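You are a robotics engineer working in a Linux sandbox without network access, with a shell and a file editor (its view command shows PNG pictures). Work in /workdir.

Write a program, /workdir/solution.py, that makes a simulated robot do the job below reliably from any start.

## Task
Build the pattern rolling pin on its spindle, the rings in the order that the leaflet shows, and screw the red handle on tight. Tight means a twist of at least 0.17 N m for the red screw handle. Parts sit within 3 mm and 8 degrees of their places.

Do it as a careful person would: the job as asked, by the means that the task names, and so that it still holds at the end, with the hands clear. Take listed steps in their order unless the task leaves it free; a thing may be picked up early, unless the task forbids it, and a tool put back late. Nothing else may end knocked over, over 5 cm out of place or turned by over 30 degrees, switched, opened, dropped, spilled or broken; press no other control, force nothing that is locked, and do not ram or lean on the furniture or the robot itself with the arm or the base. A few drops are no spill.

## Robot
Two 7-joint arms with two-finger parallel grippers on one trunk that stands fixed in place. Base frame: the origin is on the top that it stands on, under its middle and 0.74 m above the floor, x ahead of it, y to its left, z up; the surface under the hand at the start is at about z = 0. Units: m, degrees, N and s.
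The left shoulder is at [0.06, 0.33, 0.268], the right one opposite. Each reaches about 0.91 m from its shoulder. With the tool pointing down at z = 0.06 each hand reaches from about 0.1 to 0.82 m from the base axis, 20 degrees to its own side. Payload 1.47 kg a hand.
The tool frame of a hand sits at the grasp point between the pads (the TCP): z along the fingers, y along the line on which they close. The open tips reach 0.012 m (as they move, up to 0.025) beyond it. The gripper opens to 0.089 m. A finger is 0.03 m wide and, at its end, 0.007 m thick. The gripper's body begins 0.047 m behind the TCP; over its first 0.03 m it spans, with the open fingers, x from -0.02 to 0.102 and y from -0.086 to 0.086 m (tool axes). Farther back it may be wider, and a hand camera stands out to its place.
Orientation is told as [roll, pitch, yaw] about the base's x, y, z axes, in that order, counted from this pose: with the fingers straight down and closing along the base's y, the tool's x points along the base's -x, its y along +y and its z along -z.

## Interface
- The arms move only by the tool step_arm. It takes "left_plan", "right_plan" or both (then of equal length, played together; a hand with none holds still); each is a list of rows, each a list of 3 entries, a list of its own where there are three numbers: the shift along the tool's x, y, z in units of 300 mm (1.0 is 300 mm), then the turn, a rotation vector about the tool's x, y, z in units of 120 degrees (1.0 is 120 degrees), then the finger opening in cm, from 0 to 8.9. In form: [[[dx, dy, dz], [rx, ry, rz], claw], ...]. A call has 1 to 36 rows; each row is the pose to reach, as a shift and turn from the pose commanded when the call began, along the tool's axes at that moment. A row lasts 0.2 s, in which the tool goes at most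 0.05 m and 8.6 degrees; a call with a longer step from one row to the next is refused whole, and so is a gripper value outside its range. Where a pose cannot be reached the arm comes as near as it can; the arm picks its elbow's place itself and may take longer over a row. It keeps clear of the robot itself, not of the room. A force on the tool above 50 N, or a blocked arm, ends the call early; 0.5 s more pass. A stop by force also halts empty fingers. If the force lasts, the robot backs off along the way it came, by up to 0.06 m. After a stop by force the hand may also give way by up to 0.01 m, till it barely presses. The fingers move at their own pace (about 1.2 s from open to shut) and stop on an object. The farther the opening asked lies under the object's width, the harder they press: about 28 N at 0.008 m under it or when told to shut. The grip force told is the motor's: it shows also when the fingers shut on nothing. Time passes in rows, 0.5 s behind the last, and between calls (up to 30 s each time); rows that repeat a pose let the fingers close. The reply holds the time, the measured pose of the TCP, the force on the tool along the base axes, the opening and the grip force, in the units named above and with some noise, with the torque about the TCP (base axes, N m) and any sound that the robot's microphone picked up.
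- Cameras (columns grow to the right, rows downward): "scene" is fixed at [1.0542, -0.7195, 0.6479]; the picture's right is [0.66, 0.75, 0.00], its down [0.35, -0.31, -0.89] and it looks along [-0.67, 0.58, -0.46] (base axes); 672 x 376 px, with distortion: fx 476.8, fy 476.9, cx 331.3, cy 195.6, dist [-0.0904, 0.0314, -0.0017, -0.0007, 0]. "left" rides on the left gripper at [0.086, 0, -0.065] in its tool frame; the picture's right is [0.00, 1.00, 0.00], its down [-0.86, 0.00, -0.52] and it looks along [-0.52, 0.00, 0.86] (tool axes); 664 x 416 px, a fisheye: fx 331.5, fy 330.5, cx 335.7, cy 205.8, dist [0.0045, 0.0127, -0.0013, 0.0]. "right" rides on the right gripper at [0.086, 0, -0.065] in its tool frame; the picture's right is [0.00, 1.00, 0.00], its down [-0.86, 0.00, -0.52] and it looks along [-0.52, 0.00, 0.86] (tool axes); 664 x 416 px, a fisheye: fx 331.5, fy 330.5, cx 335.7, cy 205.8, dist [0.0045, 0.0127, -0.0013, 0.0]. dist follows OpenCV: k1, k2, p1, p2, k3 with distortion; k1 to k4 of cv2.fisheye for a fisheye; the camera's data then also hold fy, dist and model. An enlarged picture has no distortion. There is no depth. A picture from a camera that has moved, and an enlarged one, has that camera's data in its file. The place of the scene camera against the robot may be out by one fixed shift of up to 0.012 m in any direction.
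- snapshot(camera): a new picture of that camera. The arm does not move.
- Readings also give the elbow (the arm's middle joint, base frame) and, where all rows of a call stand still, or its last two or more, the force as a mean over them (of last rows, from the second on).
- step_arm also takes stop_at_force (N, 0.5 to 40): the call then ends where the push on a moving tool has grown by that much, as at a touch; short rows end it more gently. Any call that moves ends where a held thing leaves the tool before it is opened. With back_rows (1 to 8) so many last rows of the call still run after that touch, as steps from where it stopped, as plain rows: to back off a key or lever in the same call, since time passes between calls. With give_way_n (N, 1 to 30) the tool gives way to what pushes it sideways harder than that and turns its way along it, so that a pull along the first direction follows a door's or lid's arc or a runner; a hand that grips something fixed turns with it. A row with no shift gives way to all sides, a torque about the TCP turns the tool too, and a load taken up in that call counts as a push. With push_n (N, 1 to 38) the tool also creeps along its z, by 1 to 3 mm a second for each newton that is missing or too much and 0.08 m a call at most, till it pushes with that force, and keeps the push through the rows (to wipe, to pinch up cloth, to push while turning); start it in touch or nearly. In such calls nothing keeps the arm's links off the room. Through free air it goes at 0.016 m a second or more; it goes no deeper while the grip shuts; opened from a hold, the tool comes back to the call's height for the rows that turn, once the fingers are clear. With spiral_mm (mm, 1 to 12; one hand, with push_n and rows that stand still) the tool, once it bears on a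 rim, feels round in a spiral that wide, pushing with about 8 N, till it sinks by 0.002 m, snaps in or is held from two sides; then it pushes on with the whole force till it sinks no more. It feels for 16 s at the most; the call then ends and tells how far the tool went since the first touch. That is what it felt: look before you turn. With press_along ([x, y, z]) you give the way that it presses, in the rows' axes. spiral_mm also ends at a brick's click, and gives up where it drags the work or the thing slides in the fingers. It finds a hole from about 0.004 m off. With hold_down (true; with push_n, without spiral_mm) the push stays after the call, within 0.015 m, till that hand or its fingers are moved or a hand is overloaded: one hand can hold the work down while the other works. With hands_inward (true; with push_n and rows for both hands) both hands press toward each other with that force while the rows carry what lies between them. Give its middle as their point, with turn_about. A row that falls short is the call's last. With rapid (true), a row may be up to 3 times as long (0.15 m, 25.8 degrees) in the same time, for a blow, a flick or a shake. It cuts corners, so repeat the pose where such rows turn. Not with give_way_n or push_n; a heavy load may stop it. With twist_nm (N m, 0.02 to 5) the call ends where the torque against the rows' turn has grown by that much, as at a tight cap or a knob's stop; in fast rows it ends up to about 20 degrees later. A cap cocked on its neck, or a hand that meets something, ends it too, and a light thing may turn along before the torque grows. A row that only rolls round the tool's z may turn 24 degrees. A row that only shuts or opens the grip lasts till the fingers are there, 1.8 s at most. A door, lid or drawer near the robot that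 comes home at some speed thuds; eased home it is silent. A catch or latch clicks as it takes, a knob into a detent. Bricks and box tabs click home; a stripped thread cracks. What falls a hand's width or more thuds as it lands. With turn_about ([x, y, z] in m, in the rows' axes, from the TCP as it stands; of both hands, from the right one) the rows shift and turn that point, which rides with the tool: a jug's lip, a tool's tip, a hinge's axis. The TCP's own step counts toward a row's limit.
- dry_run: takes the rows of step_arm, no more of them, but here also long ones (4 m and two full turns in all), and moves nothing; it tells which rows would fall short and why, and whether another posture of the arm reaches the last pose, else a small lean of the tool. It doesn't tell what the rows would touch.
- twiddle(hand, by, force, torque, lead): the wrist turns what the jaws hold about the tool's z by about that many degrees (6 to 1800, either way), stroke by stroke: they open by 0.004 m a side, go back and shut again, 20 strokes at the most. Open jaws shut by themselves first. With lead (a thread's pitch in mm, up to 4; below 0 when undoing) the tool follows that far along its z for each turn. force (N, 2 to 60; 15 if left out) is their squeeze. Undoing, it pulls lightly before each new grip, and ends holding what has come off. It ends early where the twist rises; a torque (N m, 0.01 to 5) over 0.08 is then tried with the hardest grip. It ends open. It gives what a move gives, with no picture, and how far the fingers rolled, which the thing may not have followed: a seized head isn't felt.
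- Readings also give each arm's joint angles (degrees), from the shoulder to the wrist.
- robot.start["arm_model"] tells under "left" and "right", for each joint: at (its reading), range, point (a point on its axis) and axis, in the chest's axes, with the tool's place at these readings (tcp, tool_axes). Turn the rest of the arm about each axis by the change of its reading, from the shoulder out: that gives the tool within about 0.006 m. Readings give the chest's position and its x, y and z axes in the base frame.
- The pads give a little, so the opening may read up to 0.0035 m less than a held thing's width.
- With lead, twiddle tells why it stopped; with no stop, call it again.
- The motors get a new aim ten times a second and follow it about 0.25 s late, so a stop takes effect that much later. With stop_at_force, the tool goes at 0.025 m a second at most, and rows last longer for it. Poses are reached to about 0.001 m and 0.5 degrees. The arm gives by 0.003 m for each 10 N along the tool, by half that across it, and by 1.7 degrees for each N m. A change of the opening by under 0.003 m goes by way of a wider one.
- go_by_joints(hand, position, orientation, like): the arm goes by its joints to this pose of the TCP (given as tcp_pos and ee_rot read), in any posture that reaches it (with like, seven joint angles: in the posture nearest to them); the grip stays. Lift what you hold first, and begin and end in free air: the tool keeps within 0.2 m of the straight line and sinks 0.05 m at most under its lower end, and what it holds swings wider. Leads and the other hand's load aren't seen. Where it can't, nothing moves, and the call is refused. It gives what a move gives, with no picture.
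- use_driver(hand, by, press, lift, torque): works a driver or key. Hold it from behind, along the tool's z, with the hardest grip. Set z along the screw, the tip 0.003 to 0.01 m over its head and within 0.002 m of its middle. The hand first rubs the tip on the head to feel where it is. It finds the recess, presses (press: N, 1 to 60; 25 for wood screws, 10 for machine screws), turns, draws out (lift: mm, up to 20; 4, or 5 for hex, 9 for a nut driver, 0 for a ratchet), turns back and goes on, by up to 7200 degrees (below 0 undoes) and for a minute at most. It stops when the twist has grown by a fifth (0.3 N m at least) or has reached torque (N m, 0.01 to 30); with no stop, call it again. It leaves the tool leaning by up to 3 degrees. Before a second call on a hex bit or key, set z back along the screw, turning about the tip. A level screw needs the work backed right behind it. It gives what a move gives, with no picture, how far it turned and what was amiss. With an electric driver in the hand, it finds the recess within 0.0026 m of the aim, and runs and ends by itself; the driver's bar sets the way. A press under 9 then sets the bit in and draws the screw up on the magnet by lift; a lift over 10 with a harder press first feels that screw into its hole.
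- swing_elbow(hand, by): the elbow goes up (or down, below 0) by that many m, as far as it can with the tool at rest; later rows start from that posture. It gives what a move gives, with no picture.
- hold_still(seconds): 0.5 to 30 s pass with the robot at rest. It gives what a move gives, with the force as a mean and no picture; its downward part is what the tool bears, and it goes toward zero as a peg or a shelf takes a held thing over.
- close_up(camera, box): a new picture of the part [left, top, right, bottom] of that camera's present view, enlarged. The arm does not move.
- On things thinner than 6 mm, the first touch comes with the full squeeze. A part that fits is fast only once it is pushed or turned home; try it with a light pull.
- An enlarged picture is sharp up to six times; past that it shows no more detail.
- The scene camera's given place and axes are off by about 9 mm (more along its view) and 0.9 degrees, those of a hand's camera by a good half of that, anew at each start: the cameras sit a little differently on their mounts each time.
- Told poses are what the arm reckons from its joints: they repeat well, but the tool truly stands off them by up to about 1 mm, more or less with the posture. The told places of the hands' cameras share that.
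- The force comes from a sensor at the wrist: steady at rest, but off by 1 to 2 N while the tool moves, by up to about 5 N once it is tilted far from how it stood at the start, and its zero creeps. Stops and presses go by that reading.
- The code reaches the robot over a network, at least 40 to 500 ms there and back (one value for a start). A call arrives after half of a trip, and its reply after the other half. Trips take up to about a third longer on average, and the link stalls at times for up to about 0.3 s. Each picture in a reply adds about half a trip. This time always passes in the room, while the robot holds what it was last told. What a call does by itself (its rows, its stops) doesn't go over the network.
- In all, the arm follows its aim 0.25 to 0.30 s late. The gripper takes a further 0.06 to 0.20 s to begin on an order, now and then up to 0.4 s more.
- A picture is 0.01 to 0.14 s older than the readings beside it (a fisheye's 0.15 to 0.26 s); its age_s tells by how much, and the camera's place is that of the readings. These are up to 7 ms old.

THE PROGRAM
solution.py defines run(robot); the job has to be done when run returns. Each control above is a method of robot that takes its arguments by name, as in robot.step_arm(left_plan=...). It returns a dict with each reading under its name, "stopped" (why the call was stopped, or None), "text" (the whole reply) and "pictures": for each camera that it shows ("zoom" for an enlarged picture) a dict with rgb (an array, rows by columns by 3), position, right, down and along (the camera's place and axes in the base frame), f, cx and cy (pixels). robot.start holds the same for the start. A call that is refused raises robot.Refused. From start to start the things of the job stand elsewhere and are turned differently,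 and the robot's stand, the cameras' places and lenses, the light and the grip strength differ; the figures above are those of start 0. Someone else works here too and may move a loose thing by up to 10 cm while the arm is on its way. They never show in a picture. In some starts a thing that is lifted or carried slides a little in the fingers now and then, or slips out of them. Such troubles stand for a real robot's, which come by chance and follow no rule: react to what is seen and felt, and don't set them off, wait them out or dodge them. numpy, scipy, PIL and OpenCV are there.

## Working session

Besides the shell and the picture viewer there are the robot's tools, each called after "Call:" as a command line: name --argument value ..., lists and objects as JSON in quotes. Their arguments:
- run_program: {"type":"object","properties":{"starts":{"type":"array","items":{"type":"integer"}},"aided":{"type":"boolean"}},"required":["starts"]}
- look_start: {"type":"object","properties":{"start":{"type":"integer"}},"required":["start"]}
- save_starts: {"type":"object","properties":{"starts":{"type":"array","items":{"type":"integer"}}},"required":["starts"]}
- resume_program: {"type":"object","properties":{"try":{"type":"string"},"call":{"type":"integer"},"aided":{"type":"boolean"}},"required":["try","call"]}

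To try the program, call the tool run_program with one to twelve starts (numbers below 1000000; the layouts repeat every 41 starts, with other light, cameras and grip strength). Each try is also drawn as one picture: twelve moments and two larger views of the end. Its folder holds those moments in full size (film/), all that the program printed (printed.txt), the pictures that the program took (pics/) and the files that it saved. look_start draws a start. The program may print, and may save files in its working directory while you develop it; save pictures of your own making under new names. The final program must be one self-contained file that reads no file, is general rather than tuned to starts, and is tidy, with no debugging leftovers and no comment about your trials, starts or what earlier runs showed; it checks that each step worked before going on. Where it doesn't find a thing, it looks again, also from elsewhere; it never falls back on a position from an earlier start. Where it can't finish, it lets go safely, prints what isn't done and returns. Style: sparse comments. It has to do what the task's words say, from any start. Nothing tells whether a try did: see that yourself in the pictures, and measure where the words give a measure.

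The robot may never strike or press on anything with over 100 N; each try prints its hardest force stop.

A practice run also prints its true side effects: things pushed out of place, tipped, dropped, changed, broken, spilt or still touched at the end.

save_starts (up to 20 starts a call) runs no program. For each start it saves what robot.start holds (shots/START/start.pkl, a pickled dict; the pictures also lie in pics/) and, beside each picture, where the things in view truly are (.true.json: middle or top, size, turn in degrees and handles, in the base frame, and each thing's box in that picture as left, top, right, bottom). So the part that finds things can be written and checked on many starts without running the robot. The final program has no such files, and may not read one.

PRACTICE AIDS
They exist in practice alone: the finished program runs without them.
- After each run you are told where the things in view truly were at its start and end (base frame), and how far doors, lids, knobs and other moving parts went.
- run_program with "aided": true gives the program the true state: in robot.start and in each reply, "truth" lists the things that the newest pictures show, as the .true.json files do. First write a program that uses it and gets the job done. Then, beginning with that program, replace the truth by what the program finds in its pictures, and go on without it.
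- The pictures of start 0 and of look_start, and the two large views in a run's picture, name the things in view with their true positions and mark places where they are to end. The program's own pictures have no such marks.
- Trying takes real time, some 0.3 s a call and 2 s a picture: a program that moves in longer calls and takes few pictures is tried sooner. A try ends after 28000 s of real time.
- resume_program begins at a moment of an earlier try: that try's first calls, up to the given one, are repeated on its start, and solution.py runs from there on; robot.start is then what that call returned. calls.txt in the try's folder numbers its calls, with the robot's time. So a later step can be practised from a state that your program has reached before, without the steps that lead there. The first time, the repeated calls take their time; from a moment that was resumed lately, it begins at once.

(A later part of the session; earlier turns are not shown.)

View /workdir/pics/m.png

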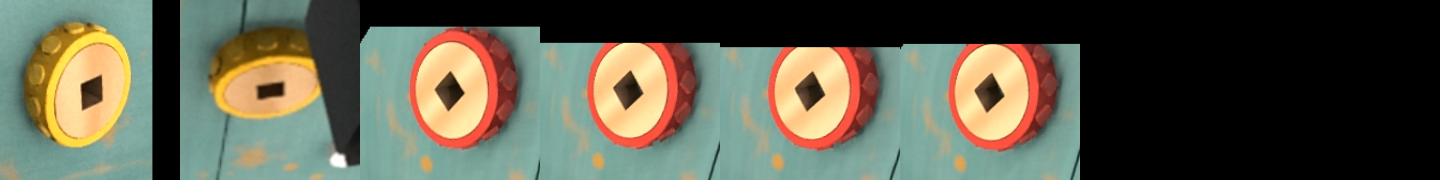

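```bash
cd /workdir && ls && cat mk.sh && wc -l src/* dev/* && cat src/a_head.py src/b_body.py
```

```text
dev
lay.py
lay2.py
mk.sh
pics
runs
shots
solution.py
src
start0
#!/bin/sh
cd /workdir
if [ "$1" = final ]; then cat src/[a-z]_*.py > solution.py; else cat src/[a-z]_*.py dev/wrap.py > solution.py; fi
python3 -c "import ast;ast.parse(open('solution.py').read())" && wc -l solution.py
   115 src/a_head.py
   183 src/b_body.py
   208 src/c_arm.py
   161 src/e_view.py
   116 src/f_scene.py
   186 src/g_parts.py
   106 src/h_hand.py
   181 src/i_job.py
   353 src/j_build.py
    47 dev/base.py
    72 dev/dry.py
     5 dev/dryall.sh
    21 dev/e1.py
    35 dev/e2.py
    12 dev/e3.py
   102 dev/e4.py
     8 dev/holds.py
    57 dev/kin.py
     2 dev/lib.py
    43 dev/mock.py
    14 dev/mont.py
    11 dev/s1.py
    12 dev/s2.py
    11 dev/sub.py
     3 dev/tr.sh
    69 dev/wrap.py
  2133 total
"""Builds the pattern rolling pin: reads the leaflet, threads the parts on the spindle, screws the handle on."""
from collections import Counter
from functools import cached_property

import cv2
import numpy as np
from scipy import ndimage, optimize
from scipy.spatial.transform import Rotation

UP = np.array([0.0, 0.0, 1.0])
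TOOL_DOWN = np.diag([-1.0, 1.0, -1.0])

RINGS = ("green", "yellow", "red", "blue", "brown")
KIT = Counter(RINGS + ("spacer",) * 4 + ("disc", "handle"))
SIZES = {"spacer": (0.018, 0.010), "disc": (0.024, 0.010), "handle": (0.012, 0.055)}  # radius, height
SIZES.update({ring: (0.0275, 0.018) for ring in RINGS})
HOLE, CORE_RADIUS = 0.0128, 0.0214
PLATE, BLOCK = (0.06, 0.045, 0.0115), (0.0327, 0.0327, 0.053)  # half length, half width, top
FOOT_Z, SHOULDER_Z, TIP_Z = 0.0765, 0.2165, 0.233
THREAD_PITCH, TIGHT = 0.00125, 0.3
SHEET_WIDTH, SHEET_LENGTH, SHEET_LEAN, SHEET_DEPTH = 0.42, 0.297, np.radians(62.6), 0.193
TABLE_COLOUR = np.array([112, 149, 140], np.float32)

PALM, PAD_HALF_WIDTH, WIDE, HOVER = 0.047, 0.016, 0.089, 0.06


class Trouble(Exception):
    """A step did not work; it may be tried again."""


class Refusal(Trouble):
    """The robot would not carry out a call."""


class Stuck(Exception):
    """The job cannot be finished."""


# ---------------------------------------------------------------- geometry

def first(items):
    return items[0]


def turn(axis, angle):
    angle = np.asarray(angle, float)
    i, j = {"x": (1, 2), "y": (2, 0), "z": (0, 1)}[axis]
    R = np.zeros(angle.shape + (3, 3))
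    R[..., 3 - i - j, 3 - i - j] = 1
    R[..., i, i] = R[..., j, j] = np.cos(angle)
    R[..., j, i], R[..., i, j] = np.sin(angle), -np.sin(angle)
    return R


def tool_axes(yaw, tilt=0.0):
    """The fingers point down; a tilt above zero raises the camera's side."""
    return turn("z", yaw) @ TOOL_DOWN @ turn("y", tilt)


def norm(v):
    return np.linalg.norm(v, axis=-1)


def distances(A, B):
    square = (A * A).sum(-1)[..., None] + (B * B).sum(-1)[..., None, :] - 2 * A @ np.swapaxes(B, -1, -2)
    return np.sqrt(np.maximum(square, 0))


def unit(v):
    return v / (norm(v)[..., None] + 1e-12)


def wrap(angle, period=2 * np.pi):
    return (angle + period / 2) % period - period / 2


def at(xy, z):
    return np.array([xy[0], xy[1], z], float)


def heading(angle):
    return np.stack([np.cos(angle), np.sin(angle), np.zeros_like(angle)], -1)


def steps(first, last, step):
    """Angles in degrees from first to last, as radians."""
    return np.radians(np.arange(first, last + step / 2, step))


def grid(*axes):
    return np.stack(np.meshgrid(*axes, indexing="ij"), -1)


def spread(reach, step):
    return np.arange(-round(reach / step), round(reach / step) + 1) * step


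def outside(*gaps):
    """Signed distance from a solid, given the gaps along its perpendicular directions."""
    return np.sqrt(sum(np.maximum(g, 0) ** 2 for g in gaps)) + np.minimum(np.max(gaps, axis=0), 0)


def from_post(P, xy, radius, top):
    return outside(np.hypot(P[..., 0] - xy[0], P[..., 1] - xy[1]) - radius, P[..., 2] - top)


def from_box(P, middle, axes, half):
    return outside(*np.moveaxis(np.abs((P - middle) @ axes) - half, -1, 0))


def from_rod(P, a, b, radius):
    a, way = np.array(a), np.subtract(b, a)
    along = np.clip((P - a) @ way / (way @ way), 0, 1)
    return norm(P - a - along[..., None] * way) - radius


# ---------------------------------------------------------------- the robot's body and the room

def beads(radius, *corners):
    points = [corners[0]]
    for a, b in zip(corners, corners[1:]):
        points += list(np.linspace(a, b, int(np.ceil(norm(np.subtract(b, a)) / 0.04)) + 1)[1:])
    return np.array([(*p, radius) for p in points])


LINK_BALLS = [
    beads(0.050, (0, 0, -0.23), (0, 0, 0), (0, 0.03, 0)),
    beads(0.048, (0, 0.075, 0), (0, 0.075, 0.11), (0, 0, 0.13), (0, 0, 0.19)),
    beads(0.048, (0, 0, 0.22), (0.0525, 0, 0.293), (0.0525, -0.03, 0.293)),
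    beads(0.046, (0, -0.075, 0), (-0.0775, -0.075, 0.07), (-0.0775, 0, 0.08), (-0.0775, 0, 0.2)),
    beads(0.038, (0, 0, -0.14), (0, -0.055, -0.06), (0, -0.055, 0)),
    beads(0.042, (0, 0, 0), (-0.076, 0, 0), (-0.076, 0, 0.097)),
]


def finger_reach(width):
    """How far the fingertips stand beyond the TCP; the linkage pushes them out as it shuts."""
    return np.sqrt(0.0547 ** 2 - (width / 2 - 0.0095) ** 2) - 0.030


def hand_balls(width):
    tip, y = finger_reach(width), width / 2
    balls = [(0.092, 0, -0.077, 0.022), (0.06, 0, -0.105, 0.012), (0, 0, -0.074, 0.028)]
    for s in (-1, 1):
        balls += [(x, s * (y + 0.004), tip - 0.004, 0.004) for x in (-0.012, 0, 0.012)]
        balls += [(x, s * (y + 0.007), tip - z, 0.009) for x in (-0.007, 0.007) for z in (0.016, 0.03)]
        balls += [(0, s * (y + 0.016), tip - 0.048, 0.018), (0, s * (y + 0.028), tip - 0.068, 0.016),
                  (0, s * 0.025, -0.074, 0.029), (0, s * 0.018, -0.11, 0.037), (0, s * 0.048, -0.155, 0.013),
                  (-0.051, s * 0.012, -0.083, 0.019), (-0.051, s * 0.012, -0.108, 0.019)]
    return np.array(balls)


class Kinematics:
    def __init__(self, model, chest):
        self.limits = np.radians(model["range"])
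        points, axes = np.array(model["point"] + [model["tcp"]]), unit(np.array(model["axis"]))
        for i in range(6, -1, -1):
            back = Rotation.from_rotvec(-axes[i] * np.radians(model["at"][i])).as_matrix()
            points[i + 1:] = (points[i + 1:] - points[i]) @ back.T + points[i]
            axes[i + 1:] = axes[i + 1:] @ back.T
        self.sign = np.sign(axes.sum(1))
        self.shoulder = points[0] + chest
        self.upper, self.fore, self.wrist, self.tool = np.diff(points[[0, 3, 4, 6, 7]], axis=0) * [1, 0, 1]

    def frames(self, q):
        q, R, axes = q * self.sign, np.eye(3), []
        for i, axis in enumerate("zyzyzyz"):
            R = R @ turn(axis, q[..., i])
            axes.append(R)
        elbow = self.shoulder + axes[2] @ self.upper
        wrist = elbow + axes[3] @ self.fore
        tcp = wrist + axes[5] @ self.wrist + axes[6] @ self.tool
        axes[6] = axes[6] * [-1, -1, 1]
        return [self.shoulder] * 3 + [elbow, wrist, wrist, tcp], axes

    def pose(self, q):
        origins, axes = self.frames(q)
        return origins[6], axes[6]

    def balls(self, q, hand):
        """Middles, radii and link numbers of the balls that cover the arm."""
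        groups = [g * [1, self.sign[0], 1, 1] for g in LINK_BALLS] + [hand]
        middles = [o[..., None, :] + g[:, :3] @ np.swapaxes(R, -1, -2) for g, o, R in zip(groups, *self.frames(q))]
        links = np.repeat(np.arange(7), [len(g) for g in groups])
        return np.concatenate(middles, -2), np.concatenate(groups)[:, 3], links

    def solve(self, p, R, q7=steps(-165, 165, 3)):
        """All postures that reach a pose, for the given angles of the last joint."""
        R7, q7 = R * [-1, -1, 1], np.asarray(q7) * self.sign[6]
        R6 = R7 @ turn("z", -q7)
        span = p - R7 @ self.tool - R6 @ self.wrist - self.shoulder
        a, b = norm(self.upper), norm(self.fore)
        found = []
        with np.errstate(invalid="ignore"):
            q4 = np.arccos((norm(span) ** 2 - a * a - b * b) / (2 * a * b))
            q4 += np.arctan2(*self.upper[::2]) - np.arctan2(*self.fore[::2])
            span4, span6 = self.upper @ turn("y", q4) + self.fore, np.einsum("nji,nj->ni", R6, span)
            roll = np.arcsin(-span6[:, 1] / span4[:, 0])
            for q5 in (roll, np.pi - roll):
                q6 = np.arctan2(span4[:, 0] * np.cos(q5), span4[:, 2]) - np.arctan2(span6[:, 0], span6[:, 2])
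                R3 = R6 @ turn("y", -q6) @ turn("z", -q5) @ turn("y", -q4)
                for s in (1, -1):
                    q1, q3 = np.arctan2(s * R3[:, 1, 2], s * R3[:, 0, 2]), np.arctan2(s * R3[:, 2, 1], -s * R3[:, 2, 0])
                    found.append(np.c_[q1, s * np.arccos(np.clip(R3[:, 2, 2], -1, 1)), q3, q4, q5, q6, q7])
        q = wrap(np.concatenate(found) * self.sign)
        return q[self.slack(q) > np.radians(6)]

    def slack(self, q):
        return np.minimum(q - self.limits[:, 0], self.limits[:, 1] - q).min(-1)

    def follow(self, q, p, R):
        """The posture for a nearby pose that changes q least, or None."""
        found = self.solve(p, R, q[6] + np.r_[steps(-60, 60, 1), steps(-1, 1, 0.05)])
        if not len(found):
            return None
        best = found[norm(found - q).argmin()]
        return best if np.abs(best - q).max() < 1.0 else None


class Part:
    """A loose part; its z axis points away from the face that goes down on the spindle."""

    def __init__(self, kind, xy, yaw=0.0, pitch=0.0, floor=0.0):
        self.kind, self.xy, self.yaw, self.pitch, self.floor = kind, np.array(xy[:2], float), yaw, pitch, floor
        self.radius, self.height = SIZES[kind]

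    @property
    def lying(self):
        return abs(np.sin(self.pitch)) > 0.5

    @property
    def middle(self):
        return at(self.xy, self.floor + (self.radius if self.lying else self.height / 2))

    @property
    def axes(self):
        return turn("z", self.yaw) @ turn("y", self.pitch)

    def distance(self, P):
        if self.kind == "handle":
            return from_box(P, self.middle, self.axes, (self.radius, self.radius, self.height / 2))
        return from_post(P, self.xy, self.radius, self.floor + self.height)


class Spindle:
    def __init__(self, xy, yaw):
        self.xy, self.yaw, self.level = np.array(xy[:2], float), yaw, FOOT_Z

    def distance(self, P):
        foot, axes = at(self.xy, 0), turn("z", self.yaw)
        handle = self.level > TIP_Z
        return np.min([from_post(P, self.xy, 0.017 if handle else 0.009, max(TIP_Z, self.level)),
                       from_post(P, self.xy, 0.028, min(self.level, SHOULDER_Z)),
                       from_box(P, foot, axes, BLOCK), from_box(P, foot, axes, PLATE)], axis=0)


class Room:
    def __init__(self):
        self.spindle = self.leaflet = self.wall = None
        self.parts = []

    def from_leaflet(self, P):
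        x, y, z = np.moveaxis((P - at(self.leaflet, 0)) @ turn("z", self.leaflet[2]), -1, 0)
        face, top = z * np.cos(SHEET_LEAN) - y * np.sin(SHEET_LEAN), SHEET_LENGTH * np.sin(SHEET_LEAN)
        return outside(np.abs(x) - SHEET_WIDTH / 2, np.max([face, z - top, y - SHEET_DEPTH], axis=0))

    @staticmethod
    def from_mast(P):
        return np.min([from_post(P, (0, 0), 0.051, 0.07), from_box(P, (-0.015, 0, 0.085), np.eye(3), (0.088, 0.027, 0.012)),
                       from_rod(P, (0, 0, 0.1), (-0.1, 0, 0.9), 0.03),
                       from_box(P, (-0.08, 0, 1.0), np.eye(3), (0.14, 0.12, 0.16))], axis=0)

    def gap(self, P, radii=0.0, skip=()):
        """Free room round balls at P, beyond a margin that suits each obstacle."""
        gaps = [self.from_mast(P) - 0.003]
        if self.spindle and self.spindle not in skip:
            gaps.append(self.spindle.distance(P) - 0.003)
        if self.leaflet is not None:
            gaps += [self.from_leaflet(P) - 0.012, self.wall[1] - P @ self.wall[0] - 0.012]
        gap = np.min(gaps, axis=0)
        low = P[..., 2] < 0.15
        for part in self.parts:
            if part not in skip:
                gap[low] = np.minimum(gap[low], part.distance(P[low]) - 0.002)
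        return gap - radii

    def hides(self, eye, P):
        """Whether the mast, the leaflet or the spindle stands between the eye and points near the table."""
        ray = P[..., None, :] + (eye - P)[..., None, :] * np.linspace(0.03, 0.9, 30)[:, None]
        hidden = self.from_mast(ray) < 0
        if self.leaflet is not None:
            hidden |= self.from_leaflet(ray) < -0.005
        if self.spindle:
            hidden |= self.spindle.distance(ray) < 0
        return hidden.any(-1)

    def floor(self, xy):
        return PLATE[2] if self.spindle and self.spindle.distance(at(xy, 0)) < 0 else 0.0
```

```bash
cd /workdir && cat src/g_parts.py
```

```text
# ---------------------------------------------------------------- finding the parts

def redness(colours):
    r, g, b = np.moveaxis(colours, -1, 0)
    return np.clip(((r - np.maximum(g, b) - np.abs(g - b)) / (r + 25) - 0.15) / 0.15, 0, 1)


def peaks(score, floor, apart):
    rows, columns = np.nonzero((score > floor) & (score >= cv2.dilate(score, disc(apart))))
    order = np.argsort(-score[rows, columns])
    return rows[order], columns[order]


def spot_parts(view):
    """Places that may hold a part: a dark hole in a bright face, or a solid patch of red."""
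    step, reach = 0.0015, 0.1 + view.eye[2]
    P = grid(view.eye[0] + spread(reach, step), view.eye[1] + spread(reach, step), [0.014])[:, :, 0]
    colours = view.sample(P)
    near = norm(P[..., :2] - view.eye[:2]) < reach
    on_table = cv2.blur(is_table(colours).astype(np.float32), (71, 71)) > 0.2
    red = blur(colours[..., 0], 1.2)
    around = np.min([np.roll(red, np.round(heading(a)[:2] * 0.013 / step).astype(int), (0, 1)) for a in steps(0, 330, 30)], axis=0)
    holed = blur((around - red) / (around + 20), 1) * (around > 130) * (red > 5)
    solid = cv2.distanceTransform((redness(blur(colours, 1)) > 0.5).astype(np.uint8), cv2.DIST_L2, 3) * step
    return P[peaks(holed * near * on_table, 0.08, 12)], P[peaks(blur(solid, 3) * near * on_table, 0.005, 25)]


RIMS = {"green": (-0.35, -0.75, -0.22), "yellow": (0.3, -1.3, 0.02), "red": (1.02, -0.25, -0.85), "blue": (-0.4, 0.38, -0.45),
        "brown": (0.47, -0.4, -0.76)}
BARE = [(-0.26, -0.07, -0.25), (0.22, -0.35, 0)]


def kind_by_colour(view, top, rim_radius=0.025):
    """Which holed part has its top there, by the colours beside its hole; None if they suit none."""
    away = circle(1)[1]
    away = away[away @ unit((top - view.eye) * [1, 1, 0]) > -0.2]
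    face, core, rim = (np.median(view.sample(top + r * away), 0) for r in (0.0135, 0.0198, rim_radius))
    if shade(face, 1)[0] < -0.1 or face.min() < 30:
        return None
    if face[2] > 0.72 * face[0] and norm(np.log((core + 1) / face)) > 0.3:
        return "spacer"
    misfit = norm((shade(rim, face[1]) - np.array([*RIMS.values(), *BARE])) * [1, 1, 0.7])
    return [*RIMS, "disc", "disc"][misfit.argmin()] if misfit.min() < 0.65 and face[2] < 0.9 * face[0] else None


def measure_holed(view, seen, room, kind=None):
    """The ring, spacer or disc whose hole is seen about that point, or None."""
    rough, fine = Edges(view, seen, 0.0012), Edges(view, seen, 0.0004)
    floor, fits = room.floor(view.onto(seen, PLATE[2] + 0.014)), []
    for shape in [kind] if kind else [RINGS[0], "spacer", "disc"]:
        z, top = floor + SIZES[shape][1] / 2, floor + SIZES[shape][1]
        pose, score = best_pose(lambda poses: rough.part(shape, *upright(poses, z)), view.onto(seen, top) * [1, 1, 0],
                                (0.006, 0.006, 0.7), (0.0012, 0.0012, 0.175), 2)
        found = kind or kind_by_colour(view, at(pose, top), 0.025 if shape in RINGS else 0.0275)
        if found and SIZES[found] == SIZES[shape]:
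            fits.append((score, found, pose, z))
    if not fits:
        return None
    _, kind, pose, z = max(fits, key=first)
    pose = best_pose(lambda poses: fine.part(kind, *upright(poses, z)), pose, (0.0008, 0.0008, 0.12), (0.0004, 0.0004, 0.03), 3)[0]
    sure = rough.hole(kind, *upright(pose, z)) > 0.5 and rough.rim(kind, *upright(pose, z)) > 0.25
    return Part(kind, pose, pose[2], floor=floor) if sure else None


def measure_handle(view, seen, room, kind="handle"):
    """The handle, standing or lying, whose silhouette covers the red patch about that point, or None."""
    scale = 0.0008 / (norm(seen - view.eye) / view.picture["f"])
    corner = view.project(seen) - 80 * scale
    rgb = cv2.warpAffine(blur(view.rgb, max(0.4 * scale, 0.8)), np.c_[np.eye(2) * scale, corner], (160, 160),
                         flags=cv2.INTER_LINEAR | cv2.WARP_INVERSE_MAP)
    red, (radius, height) = redness(rgb), SIZES[kind]
    rounded = handle_outline(circle(1, 16)[1] @ turn("z", 0.2))
    body = np.r_[rounded + height / 2 * UP, rounded - height / 2 * UP]

    def mask(points):
        hull = cv2.convexHull(np.round(16 * (view.project(points) - corner) / scale).astype(np.int32))
        return cv2.fillConvexPoly(np.zeros((160, 160), np.uint8), hull, 1, shift=4)

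    fits, worth = [], 2 * red - 1
    for pitch, turns in ((0.0, 0.6), (np.pi / 2, 1.5)):
        part = Part(kind, seen, pitch=pitch, floor=room.floor(seen))
        points = body @ turn("y", pitch).T + part.middle[2] * UP
        pose, score = best_pose(lambda poses: np.array([cv2.mean(worth, m)[0] * cv2.countNonZero(m) for m in map(mask, placed(points, poses))]),
                                view.onto(seen, part.middle[2]) * [1, 1, 0], (0.02, 0.02, turns), (0.004, 0.004, 0.3))
        part.xy, part.yaw, points = pose[:2], pose[2], placed(points, pose)
        whole, top = mask(points), mask(points[points[:, 2] > points[:, 2].max() - 0.002])
        lit = (cv2.mean(rgb, top)[0] + 1) / (cv2.mean(rgb, whole)[0] + 1)
        fits.append((score * np.clip(lit, 1, 1.6) ** 0.35, part, whole, points))
    _, part, whole, points = max(fits, key=first)
    around = cv2.dilate(whole, disc(6)) - cv2.dilate(whole, disc(2))
    clear = view.shows(points, 2).all() and (rgb.max(-1)[around > 0] < 50).mean() < 0.12
    if not part.lying and norm(seen - view.eye) < 0.25 and end_is_holed(view, part, 1):
        part.pitch = np.pi
    return part if clear and cv2.mean(red, whole)[0] > 0.75 and cv2.mean(red, around)[0] < 0.3 else None


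def end_is_holed(view, part, side):
    """Whether the end of the handle on that side of its axis shows a hole."""
    middle = part.middle + side * part.height / 2 * part.axes[:, 2]
    centres = middle + grid(spread(0.003, 0.001), spread(0.003, 0.001), [0]).reshape(-1, 1, 3) @ part.axes.T
    inner, outer = (np.median(view.sample(centres + circle(r, 12)[0] @ part.axes.T), 1) for r in (0.002, 0.007))
    return norm(np.log((inner + 10) / (outer + 10))).max() > 0.45


def measure_held(view, kind, middle, axes, across):
    """The pose of a part that may have slid between the pads, or turned about the line across them; None if unseen."""
    ahead = unit(np.cross(across, axes[:, 2]))

    def poses(changes):
        spun = Rotation.from_rotvec(changes[:, 3:4] * across) * Rotation.from_rotvec(changes[:, 4:5] * axes[:, 2])
        return middle + changes[:, :3] @ np.array([ahead, across, axes[:, 2]]), spun.as_matrix() @ axes

    def scorer(edges):
        return lambda changes: edges.part(kind, *poses(changes)) - np.abs(changes) @ [5, 0, 5, 0.3, 0]

    def fit(freedom):
        near = np.array([0.001, 0.001, 0.001, 0.04, 0.04]) * (np.array(freedom) > 0)
        change = best_pose(scorer(rough), np.zeros(5), freedom, (0.0015, 0.0015, 0.0015, 0.1, 0.1), 3)[0]
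        for _ in range(3):
            change, score = best_pose(scorer(fine), change, near / 2, np.maximum(near, 1e-9) / 2, 2)
        return score - 0.015 * np.count_nonzero(freedom), change

    rough, fine = Edges(view, middle, 0.001), Edges(view, middle, 0.0003)
    spin = 0 if kind == "handle" else 0.2
    score, change = max((fit((0.009, 0.0015, slide, tip, spin)) for slide, tip in ((0, 0), (0.015, 0), (0.015, 0.5))), key=first)
    return tuple(v[0] for v in poses(change[None])) if score > 0.2 else None


def measure_on_spindle(view, kind, spindle, low, high):
    """The part of that kind whose lower face is on the spindle between two heights, or None."""
    half, spin = SIZES[kind][1] / 2, kind == "handle"
    middle = at(spindle.xy, (low + high) / 2 + half)
    rough, fine = Edges(view, middle, 0.001), Edges(view, middle, 0.0004)
    pose = best_pose(lambda P: rough.rim(kind, P[:, :3], turn("z", P[:, 3])), [*middle, spindle.yaw],
                     (0.001, 0.001, (high - low) / 2, 0.8 * spin), (0.001, 0.001, 0.0015, 0.1), 2)[0]
    pose, score = best_pose(lambda P: fine.rim(kind, P[:, :3], turn("z", P[:, 3])), pose,
                            (0.001, 0.001, 0.002, 0.04 * spin), (0.00025, 0.00025, 0.0005, 0.02), 2)
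    top = pose[:3] + half * UP
    if kind == "handle":
        suits = redness(np.median(view.sample(top + circle(0.008)[0]), 0)) > 0.5
    else:
        suits = kind_by_colour(view, top, 0.0227) == kind
    return Part(kind, pose, pose[3], floor=pose[2] - half) if score > 0.3 and suits else None


class Survey:
    """Sightings of still things from many poses tell both where they are and how the hand cameras sit."""

    def __init__(self):
        self.fixes = np.zeros((2, 6))
        self.things, self.sightings = [], []

    def settled(self, camera):
        return len({tuple(s[2]) for s in self.sightings if s[0] == camera}) >= 3

    def add(self, camera, view, thing, point, doubt=1.0):
        if thing not in self.things:
            self.things.append(thing)
        told, ray = View(view.picture), point - view.eye
        doubt *= 0.0002 + 0.0025 * (ray @ ray) / abs(ray[2])
        self.sightings.append((camera, self.things.index(thing), told.eye, told.axes, ray @ view.axes, point[2], doubt))

    def adjust(self):
        if not self.sightings:
            return
        camera, thing, eyes, axes, rays, heights, doubts = map(np.array, zip(*self.sightings))
        shares = (thing == np.arange(len(self.things))[:, None]) / doubts ** 2
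        shares /= shares.sum(1, keepdims=True)

        def places(fixes):
            fix = fixes.reshape(2, 6)[camera]
            eye = eyes + np.einsum("nij,nj->ni", axes, fix[:, :3])
            ray = np.einsum("nij,nj->ni", axes, Rotation.from_rotvec(fix[:, 3:]).apply(rays))
            return (eye + ray * ((heights - eye[:, 2]) / ray[:, 2])[:, None])[:, :2]

        def misfits(fixes):
            xy = places(fixes)
            return np.r_[((xy - (shares @ xy)[thing]) / doubts[:, None]).ravel(), fixes / usual]

        usual = np.tile(np.repeat([0.005, 0.008], 3), 2)
        fixes = optimize.least_squares(misfits, self.fixes.ravel(), x_scale=usual, loss="soft_l1", f_scale=1.5).x
        self.fixes = fixes.reshape(2, 6)
        for item, xy in zip(self.things, shares @ places(fixes)):
            item.xy = xy
```

```bash
cd /workdir && cat src/i_job.py src/h_hand.py
```

```text
# ---------------------------------------------------------------- looking about

class Lookout:
    def __init__(self, robot):
        self.robot, self.room, self.survey = robot, Room(), Survey()
        self.hands = left, right = [Hand(robot, name, self.room, self.survey) for name in ("left", "right")]
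        left.other, right.other = right, left
        self.builder, self.needed = right, KIT.copy()
        self.table = np.zeros(GROUND.shape[:2], bool)
        self.focus = np.array([0.35, 0.0])

    def get_bearings(self):
        """Finds the leaflet and the wall before an arm goes anywhere."""
        room, hand = self.room, self.builder
        scene, *views = (View(self.robot.start["pictures"][name]) for name in ("scene", "left", "right"))
        for roll in steps(-135, 135, 90):
            leaflet, score = find_leaflet([scene, *views])
            if score > 1.0:
                break
            hand.travel(np.r_[hand.q[:6], roll])
            views.append(hand.snapshot())
        self.table = find_table(views)
        if score <= 1.0 or not self.table.any():
            raise Stuck("the leaflet is not to be seen")
        room.leaflet, room.wall = leaflet, find_wall(self.table, leaflet)
        self.builder = min(self.hands, key=lambda h: h.kin.shoulder @ room.wall[0] + 0.2 * (h is not hand))
        guess = next((pose for pose in map(find_spindle, [*views, scene]) if pose is not None), None)
        self.focus = self.focus if guess is None else guess[:2]

    def send(self, hand, posture):
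        """Sends a hand to a posture, once the other arm has made way for that and for the stretch below it."""
        busy = hand.kin.balls(posture, hand.body(WIDE))[0][::3]
        busy = np.r_[busy, busy - 0.08 * UP]
        places = [part.xy for part in self.room.parts] + list(self.focus + circle(0.2, 8)[0][:, :2])
        if hand.other.parked:
            busy = np.r_[busy, hand.kin.balls(hand.q, hand.body())[0][::3]]
        try:
            hand.other.park(busy, places)
        except Trouble:
            hand.park(hand.other.kin.balls(hand.other.q, hand.other.body())[0][::3], [hand.other.p])
            hand.other.park(busy, places)
        hand.travel(posture)

    def go_to_best(self, hand, options, **limits):
        """Goes to the first pose of the best option; gives its label."""
        found = hand.choose(options, skip=(hand.other,), **limits)
        if not found:
            raise Trouble(f"the {hand.name} arm reaches none of the poses")
        self.send(hand, found[1])
        return found[2]

    def identify(self, hand, view, point, measure):
        """The part that a picture shows about a point; one that is known already is given as it is."""
        room, distance = self.room, norm(point - view.eye)
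        leeway = 0.003 + 0.012 * distance if self.survey.settled(hand.camera) else 0.028
        fellows = [p for p in room.parts if (p.kind == "handle") == (measure is measure_handle)]
        known = min(fellows, key=lambda p: norm(p.xy - view.onto(point, p.middle[2])[:2]), default=None)
        if distance < 0.25:
            part = measure(view, point, room)
        elif known and norm(known.xy - view.onto(point, known.middle[2])[:2]) < 0.028:
            part = measure(view, point, room, known.kind)
        elif distance < 1.7 * view.eye[2] and self.needed - Counter(p.kind for p in room.parts):
            view = hand.close_up(point + circle(0.06, 8)[0])
            part = measure(view, point, room)
        else:
            part = None
        if part is None or not self.needed[part.kind]:
            return None
        top = part.middle + (part.kind != "handle") * part.height / 2 * UP
        if known and (known.kind, known.pitch) == (part.kind, part.pitch) and norm(known.xy - part.xy) < leeway:
            known.yaw += wrap(part.yaw - known.yaw, np.pi if part.lying else np.pi / 2)
            part = known
        else:
            room.parts = [p for p in room.parts if norm(p.xy - part.xy) > 0.028 and (p.kind != part.kind or KIT[p.kind] > 1)]
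            room.parts.append(part)
        self.survey.add(hand.camera, view, part, top, 3 if part.kind == "handle" else 1)
        return part

    def observe(self, hand):
        """Brings the room up to date with what a hand's camera shows; gives the view and the parts in it."""
        room, view = self.room, hand.snapshot()
        if room.spindle is None:
            pose = find_spindle(view)
            room.spindle = None if pose is None else Spindle(pose, pose[2])
        for part in list(room.parts):
            face = part.middle + circle(0.006 if part.kind == "handle" else 0.013, 12)[0]
            if self.survey.settled(hand.camera) and is_table(view.sample(face)).all() and not room.hides(view.eye, face).any():
                room.parts.remove(part)
        seen = []
        for points, measure in zip(spot_parts(view), (measure_holed, measure_handle)):
            for point in points:
                if not room.hides(view.eye, point) and all(part.distance(point) > 0.005 for part in seen):
                    seen += filter(None, [self.identify(hand, view, point, measure)])
        self.survey.adjust()
        self.table |= find_table([view])
        return view, seen

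    def search(self, content, focus, reach):
        """Looks from ever new places round the focus until it is content."""
        interest = np.exp(-(norm(GROUND - at(focus, 0)) / reach) ** 2) + 0.01
        interest *= (self.room.from_leaflet(GROUND + 0.01 * UP) > 0) & (GROUND @ self.room.wall[0] < self.room.wall[1])
        tcps = grid(np.arange(0.1, 0.75, 0.08), spread(0.5, 0.1), [0.36, 0.46]).reshape(-1, 3)
        for hand in [self.builder] * 6 + [self.builder.other] * 3:
            if content():
                return True
            cells, worth = GROUND[::3, ::3], ndimage.uniform_filter(interest, 3)[::3, ::3]
            cells, worth = cells[worth > 0.02 * worth.max()], worth[worth > 0.02 * worth.max()]
            steep = norm(cells - tcps[:, None]) < 1.45 * tcps[:, 2:]
            leans = [tool_axes(yaw, 0.25) for yaw in steps(0, 330, 30)]
            gains = np.array([(hand.covers(R, tcps, cells) & steep) @ worth for R in leans])
            try:
                self.go_to_best(hand, [(-8 * gains[i, j] / gains.max(), [(tcps[j], leans[i])], None)
                                       for i, j in zip(*np.nonzero(gains))], enough=20)
            except Trouble as trouble:
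                print(f"Looking round: {trouble}.")
                continue
            view, _ = self.observe(hand)
            shown = hand.covers(hand.R, hand.p[None], GROUND.reshape(-1, 3)).reshape(interest.shape)
            shown &= norm(GROUND - hand.p) < 1.45 * hand.p[2]
            interest[shown] *= np.where(is_table(view.sample(GROUND[shown])), 0.03, 0.4)
        return content()

    def survey_spindle(self):
        """Looks at the spindle from several sides, which also shows how the camera sits."""
        room = self.room
        if not self.search(lambda: room.spindle, self.focus, 0.35):
            raise Stuck("the spindle is not to be seen")
        spindle, yaws = room.spindle, []
        self.focus = spindle.xy
        over = [(0, [(at(spindle.xy, z), tool_axes(yaw)) for z in (0.33, 0.26, 0.19)], None) for yaw in steps(0, 270, 90)]
        if not self.builder.choose(over, skip=(spindle, self.builder.other)):
            self.builder = self.builder.other
        hand = self.builder
        for side in np.radians([0, 120, -120, 60, -60, 180]):
            options = [(abs(yaw - side), [(at(at(spindle.xy, 0) - 0.05 * heading(yaw), 0.31), tool_axes(yaw))], None)
                       for yaw in side + steps(-30, 30, 15)]
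            try:
                self.go_to_best(hand, options)
            except Trouble as trouble:
                print(f"Looking at the spindle: {trouble}.")
                continue
            self.observe(hand)
            view = hand.close_up(at(spindle.xy, 0.02) + circle(0.1, 8)[0])
            pose = measure_spindle(view, np.r_[spindle.xy, spindle.yaw])
            if pose is not None:
                yaws.append(pose[2])
                self.survey.add(hand.camera, view, spindle, at(pose, PLATE[2] / 2))
                self.survey.adjust()
                spindle.yaw = np.mean(yaws)
            if len(yaws) == 3:
                break
        if len(yaws) < 2:
            raise Stuck("the spindle cannot be measured")
        room.wall = find_wall(self.table, room.leaflet)

    def read_order(self):
        leaflet, hand = self.room.leaflet, self.builder
        sheet = placed(on_sheet(grid([-0.25, 0.25], [-0.03, 0.32]).reshape(-1, 2)), leaflet)
        panels = placed(on_sheet(step_places()), leaflet)
        facing = turn("z", leaflet[2]) @ [0, -np.sin(SHEET_LEAN), np.cos(SHEET_LEAN)]
        tcps = grid(np.arange(0.1, 0.85, 0.06), spread(0.48, 0.06), [0.32, 0.42]).reshape(-1, 3)
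        squint = np.arccos(unit(tcps[:, None] - panels) @ facing).max(1)
        tried = []
        for _ in range(5):
            options = []
            for R in (tool_axes(leaflet[2] + yaw, tilt) for yaw in steps(30, 150, 20) for tilt in steps(-45, 0, 15)):
                for i in np.nonzero(hand.covers(R, tcps, panels).all(1) & (squint < 1.2))[0]:
                    penalty = 3 * squint[i] + 3 * norm(tcps[i] - panels).max() + 3 * sum(norm(tcps[i] - p) < 0.15 for p in tried)
                    options.append((penalty, [(tcps[i], R)], tcps[i]))
            try:
                tried.append(self.go_to_best(hand, options, enough=20))
                order = read_leaflet(hand.close_up(sheet), leaflet)
            except Trouble as trouble:
                print(f"Reading the leaflet: {trouble}.")
                order = None
            order = order or read_leaflet(View(enlarge(self.robot, "scene", View(self.robot.start["pictures"]["scene"]), sheet)), leaflet)
            if order:
                return order
        raise Stuck("the leaflet cannot be read")


# ---------------------------------------------------------------- a hand with its camera

class Hold:
    """How a part sits in a hand: its middle and axes in the tool's frame."""

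    def __init__(self, kind, part_pose, tool_pose):
        (middle, axes), (p, R) = part_pose, tool_pose
        self.kind, self.middle, self.axes = kind, (middle - p) @ R, R.T @ axes

    def part_pose(self, p, R):
        return p + R @ self.middle, R @ self.axes

    def tool_pose(self, middle, axes):
        R = axes @ self.axes.T
        return middle - R @ self.middle, R

    def balls(self):
        radius, height = SIZES[self.kind]
        points = spread(0.02, 0.01)[:, None] * UP if self.kind == "handle" else circle(radius - 0.01, 8)[0]
        return np.c_[self.middle + points @ self.axes.T, np.full(len(points), 0.012)]


def grip_pose(part, yaw, tilt, shift):
    """The tool's pose with the pads round a part and their lowest corner just clear of the table."""
    R, tip = tool_axes(yaw, tilt), finger_reach(2 * part.radius)
    xy = at(part.xy, 0) + shift * heading(yaw)
    if part.kind == "handle" and not part.lying:
        return at(xy, part.floor + 0.038) - R @ [0, 0, tip - 0.016], R
    low_side = -1 if tilt >= 0 else 1
    inset = min(PAD_HALF_WIDTH, 0.22 * min(part.height, 2 * part.radius) / max(np.tan(abs(tilt)), 1e-6))
    return at(xy - low_side * inset * heading(yaw), part.floor + 0.0015) - R @ [low_side * PAD_HALF_WIDTH, 0, tip], R


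def descent(p, R):
    return [(p + height * UP, R) for height in (HOVER, HOVER / 2, 0)]


class Hand(Arm):
    def __init__(self, robot, name, room, survey):
        super().__init__(robot, name, room)
        self.survey, self.camera, self.lens = survey, ("left", "right").index(name), robot.start["pictures"][name]
        view = View(self.lens)
        self.mount_p, self.mount_R = (view.eye - self.p) @ self.R, self.R.T @ view.axes

    def view(self, picture):
        return View(picture, self.survey.fixes[self.camera])

    def view_from(self, p, R):
        right, down, along = (R @ self.mount_R).T
        return self.view({**self.lens, "position": p + R @ self.mount_p, "right": right, "down": down, "along": along})

    def snapshot(self):
        return self.view(self.robot.snapshot(camera=self.name)["pictures"][self.name])

    def close_up(self, points):
        return self.view(enlarge(self.robot, self.name, self.view_from(self.p, self.R), points))

    def covers(self, R, tcps, points):
        """For each place of the tool, which points its camera shows clear of the fingers."""
        view = self.view_from(np.zeros(3), R)
        share = view.project(points - tcps[:, None]) / view.size
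        return ((share > 0.04) & (share < [0.96, 0.6])).all(-1)

    def room_for(self, part, grip, width):
        p, R = grip_pose(part, *grip)
        balls = hand_balls(width)
        P = p + balls[:, :3] @ R.T + np.linspace(0, HOVER, 5)[:, None, None] * UP
        return self.room.gap(P, balls[:, 3], (part,)).min()

    def blind_to(self, part, p, R):
        return self.room.hides(p + R @ self.mount_p, part.middle + circle(0.012, 4)[0] + 0.005 * UP).any()

    def plan_grip(self, part, grips, play=0.009):
        """The best (cost, posture above the part, (grip, opening)) among grips (yaw, tilt, shift), or None."""
        width, options = 2 * (part.radius + play), []
        for grip in grips:
            gap = self.room_for(part, grip, width)
            if gap > 0:
                poses = descent(*grip_pose(part, *grip))
                penalty = abs(grip[1]) + 60 * abs(grip[2]) + 60 * max(0.012 - gap, 0) + 3 * self.blind_to(part, *poses[0])
                options.append((penalty, poses, (grip, width)))
        return self.choose(options, 36, width=width, skip=(part, self.other))

    def park(self, busy, places):
        """Tucks the arm away from the points where the other one is busy, and from the places where it works."""
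        work = np.array([at(xy, z) for xy in places for z in (0.1, 0.3, 0.5)])
        work = np.r_[work, (work + self.other.kin.shoulder) / 2 + 0.2 * UP]

        def away(Q, points, first_link):
            P, _, link = self.kin.balls(np.atleast_2d(Q), self.body())
            return distances(P[:, link >= first_link][:, ::2], points).min((1, 2))

        if self.parked and away(self.q, busy, 1) > 0.15:
            return
        Q = grid(steps(-160, 160, 20), steps(-25, 15, 20), steps(-90, 90, 45), steps(70, 130, 30), [0], steps(60, 120, 30), self.q[6:])
        Q = np.r_[Q.reshape(-1, 7), [self.q] * self.parked or np.zeros((0, 7))]
        tcp = self.kin.pose(Q)[0] - self.kin.shoulder
        Q = Q[(tcp[:, 2] > 0.12) & (norm(tcp[:, :2]) < 0.36)]
        cost = 0.2 * norm(Q - self.q) - 12 * np.minimum(away(Q, work, 3), 0.3) - 40 * np.minimum(away(Q, busy, 1), 0.18)
        Q, cost = Q[cost.argsort()[:600]], np.sort(cost)[:600]
        best = Q[(cost + 100 * np.maximum(0.025 - self.clearance(Q), 0)).argmin()]
        if norm(best - self.q) > 0.2:
            self.travel(best)
        self.parked = True
```

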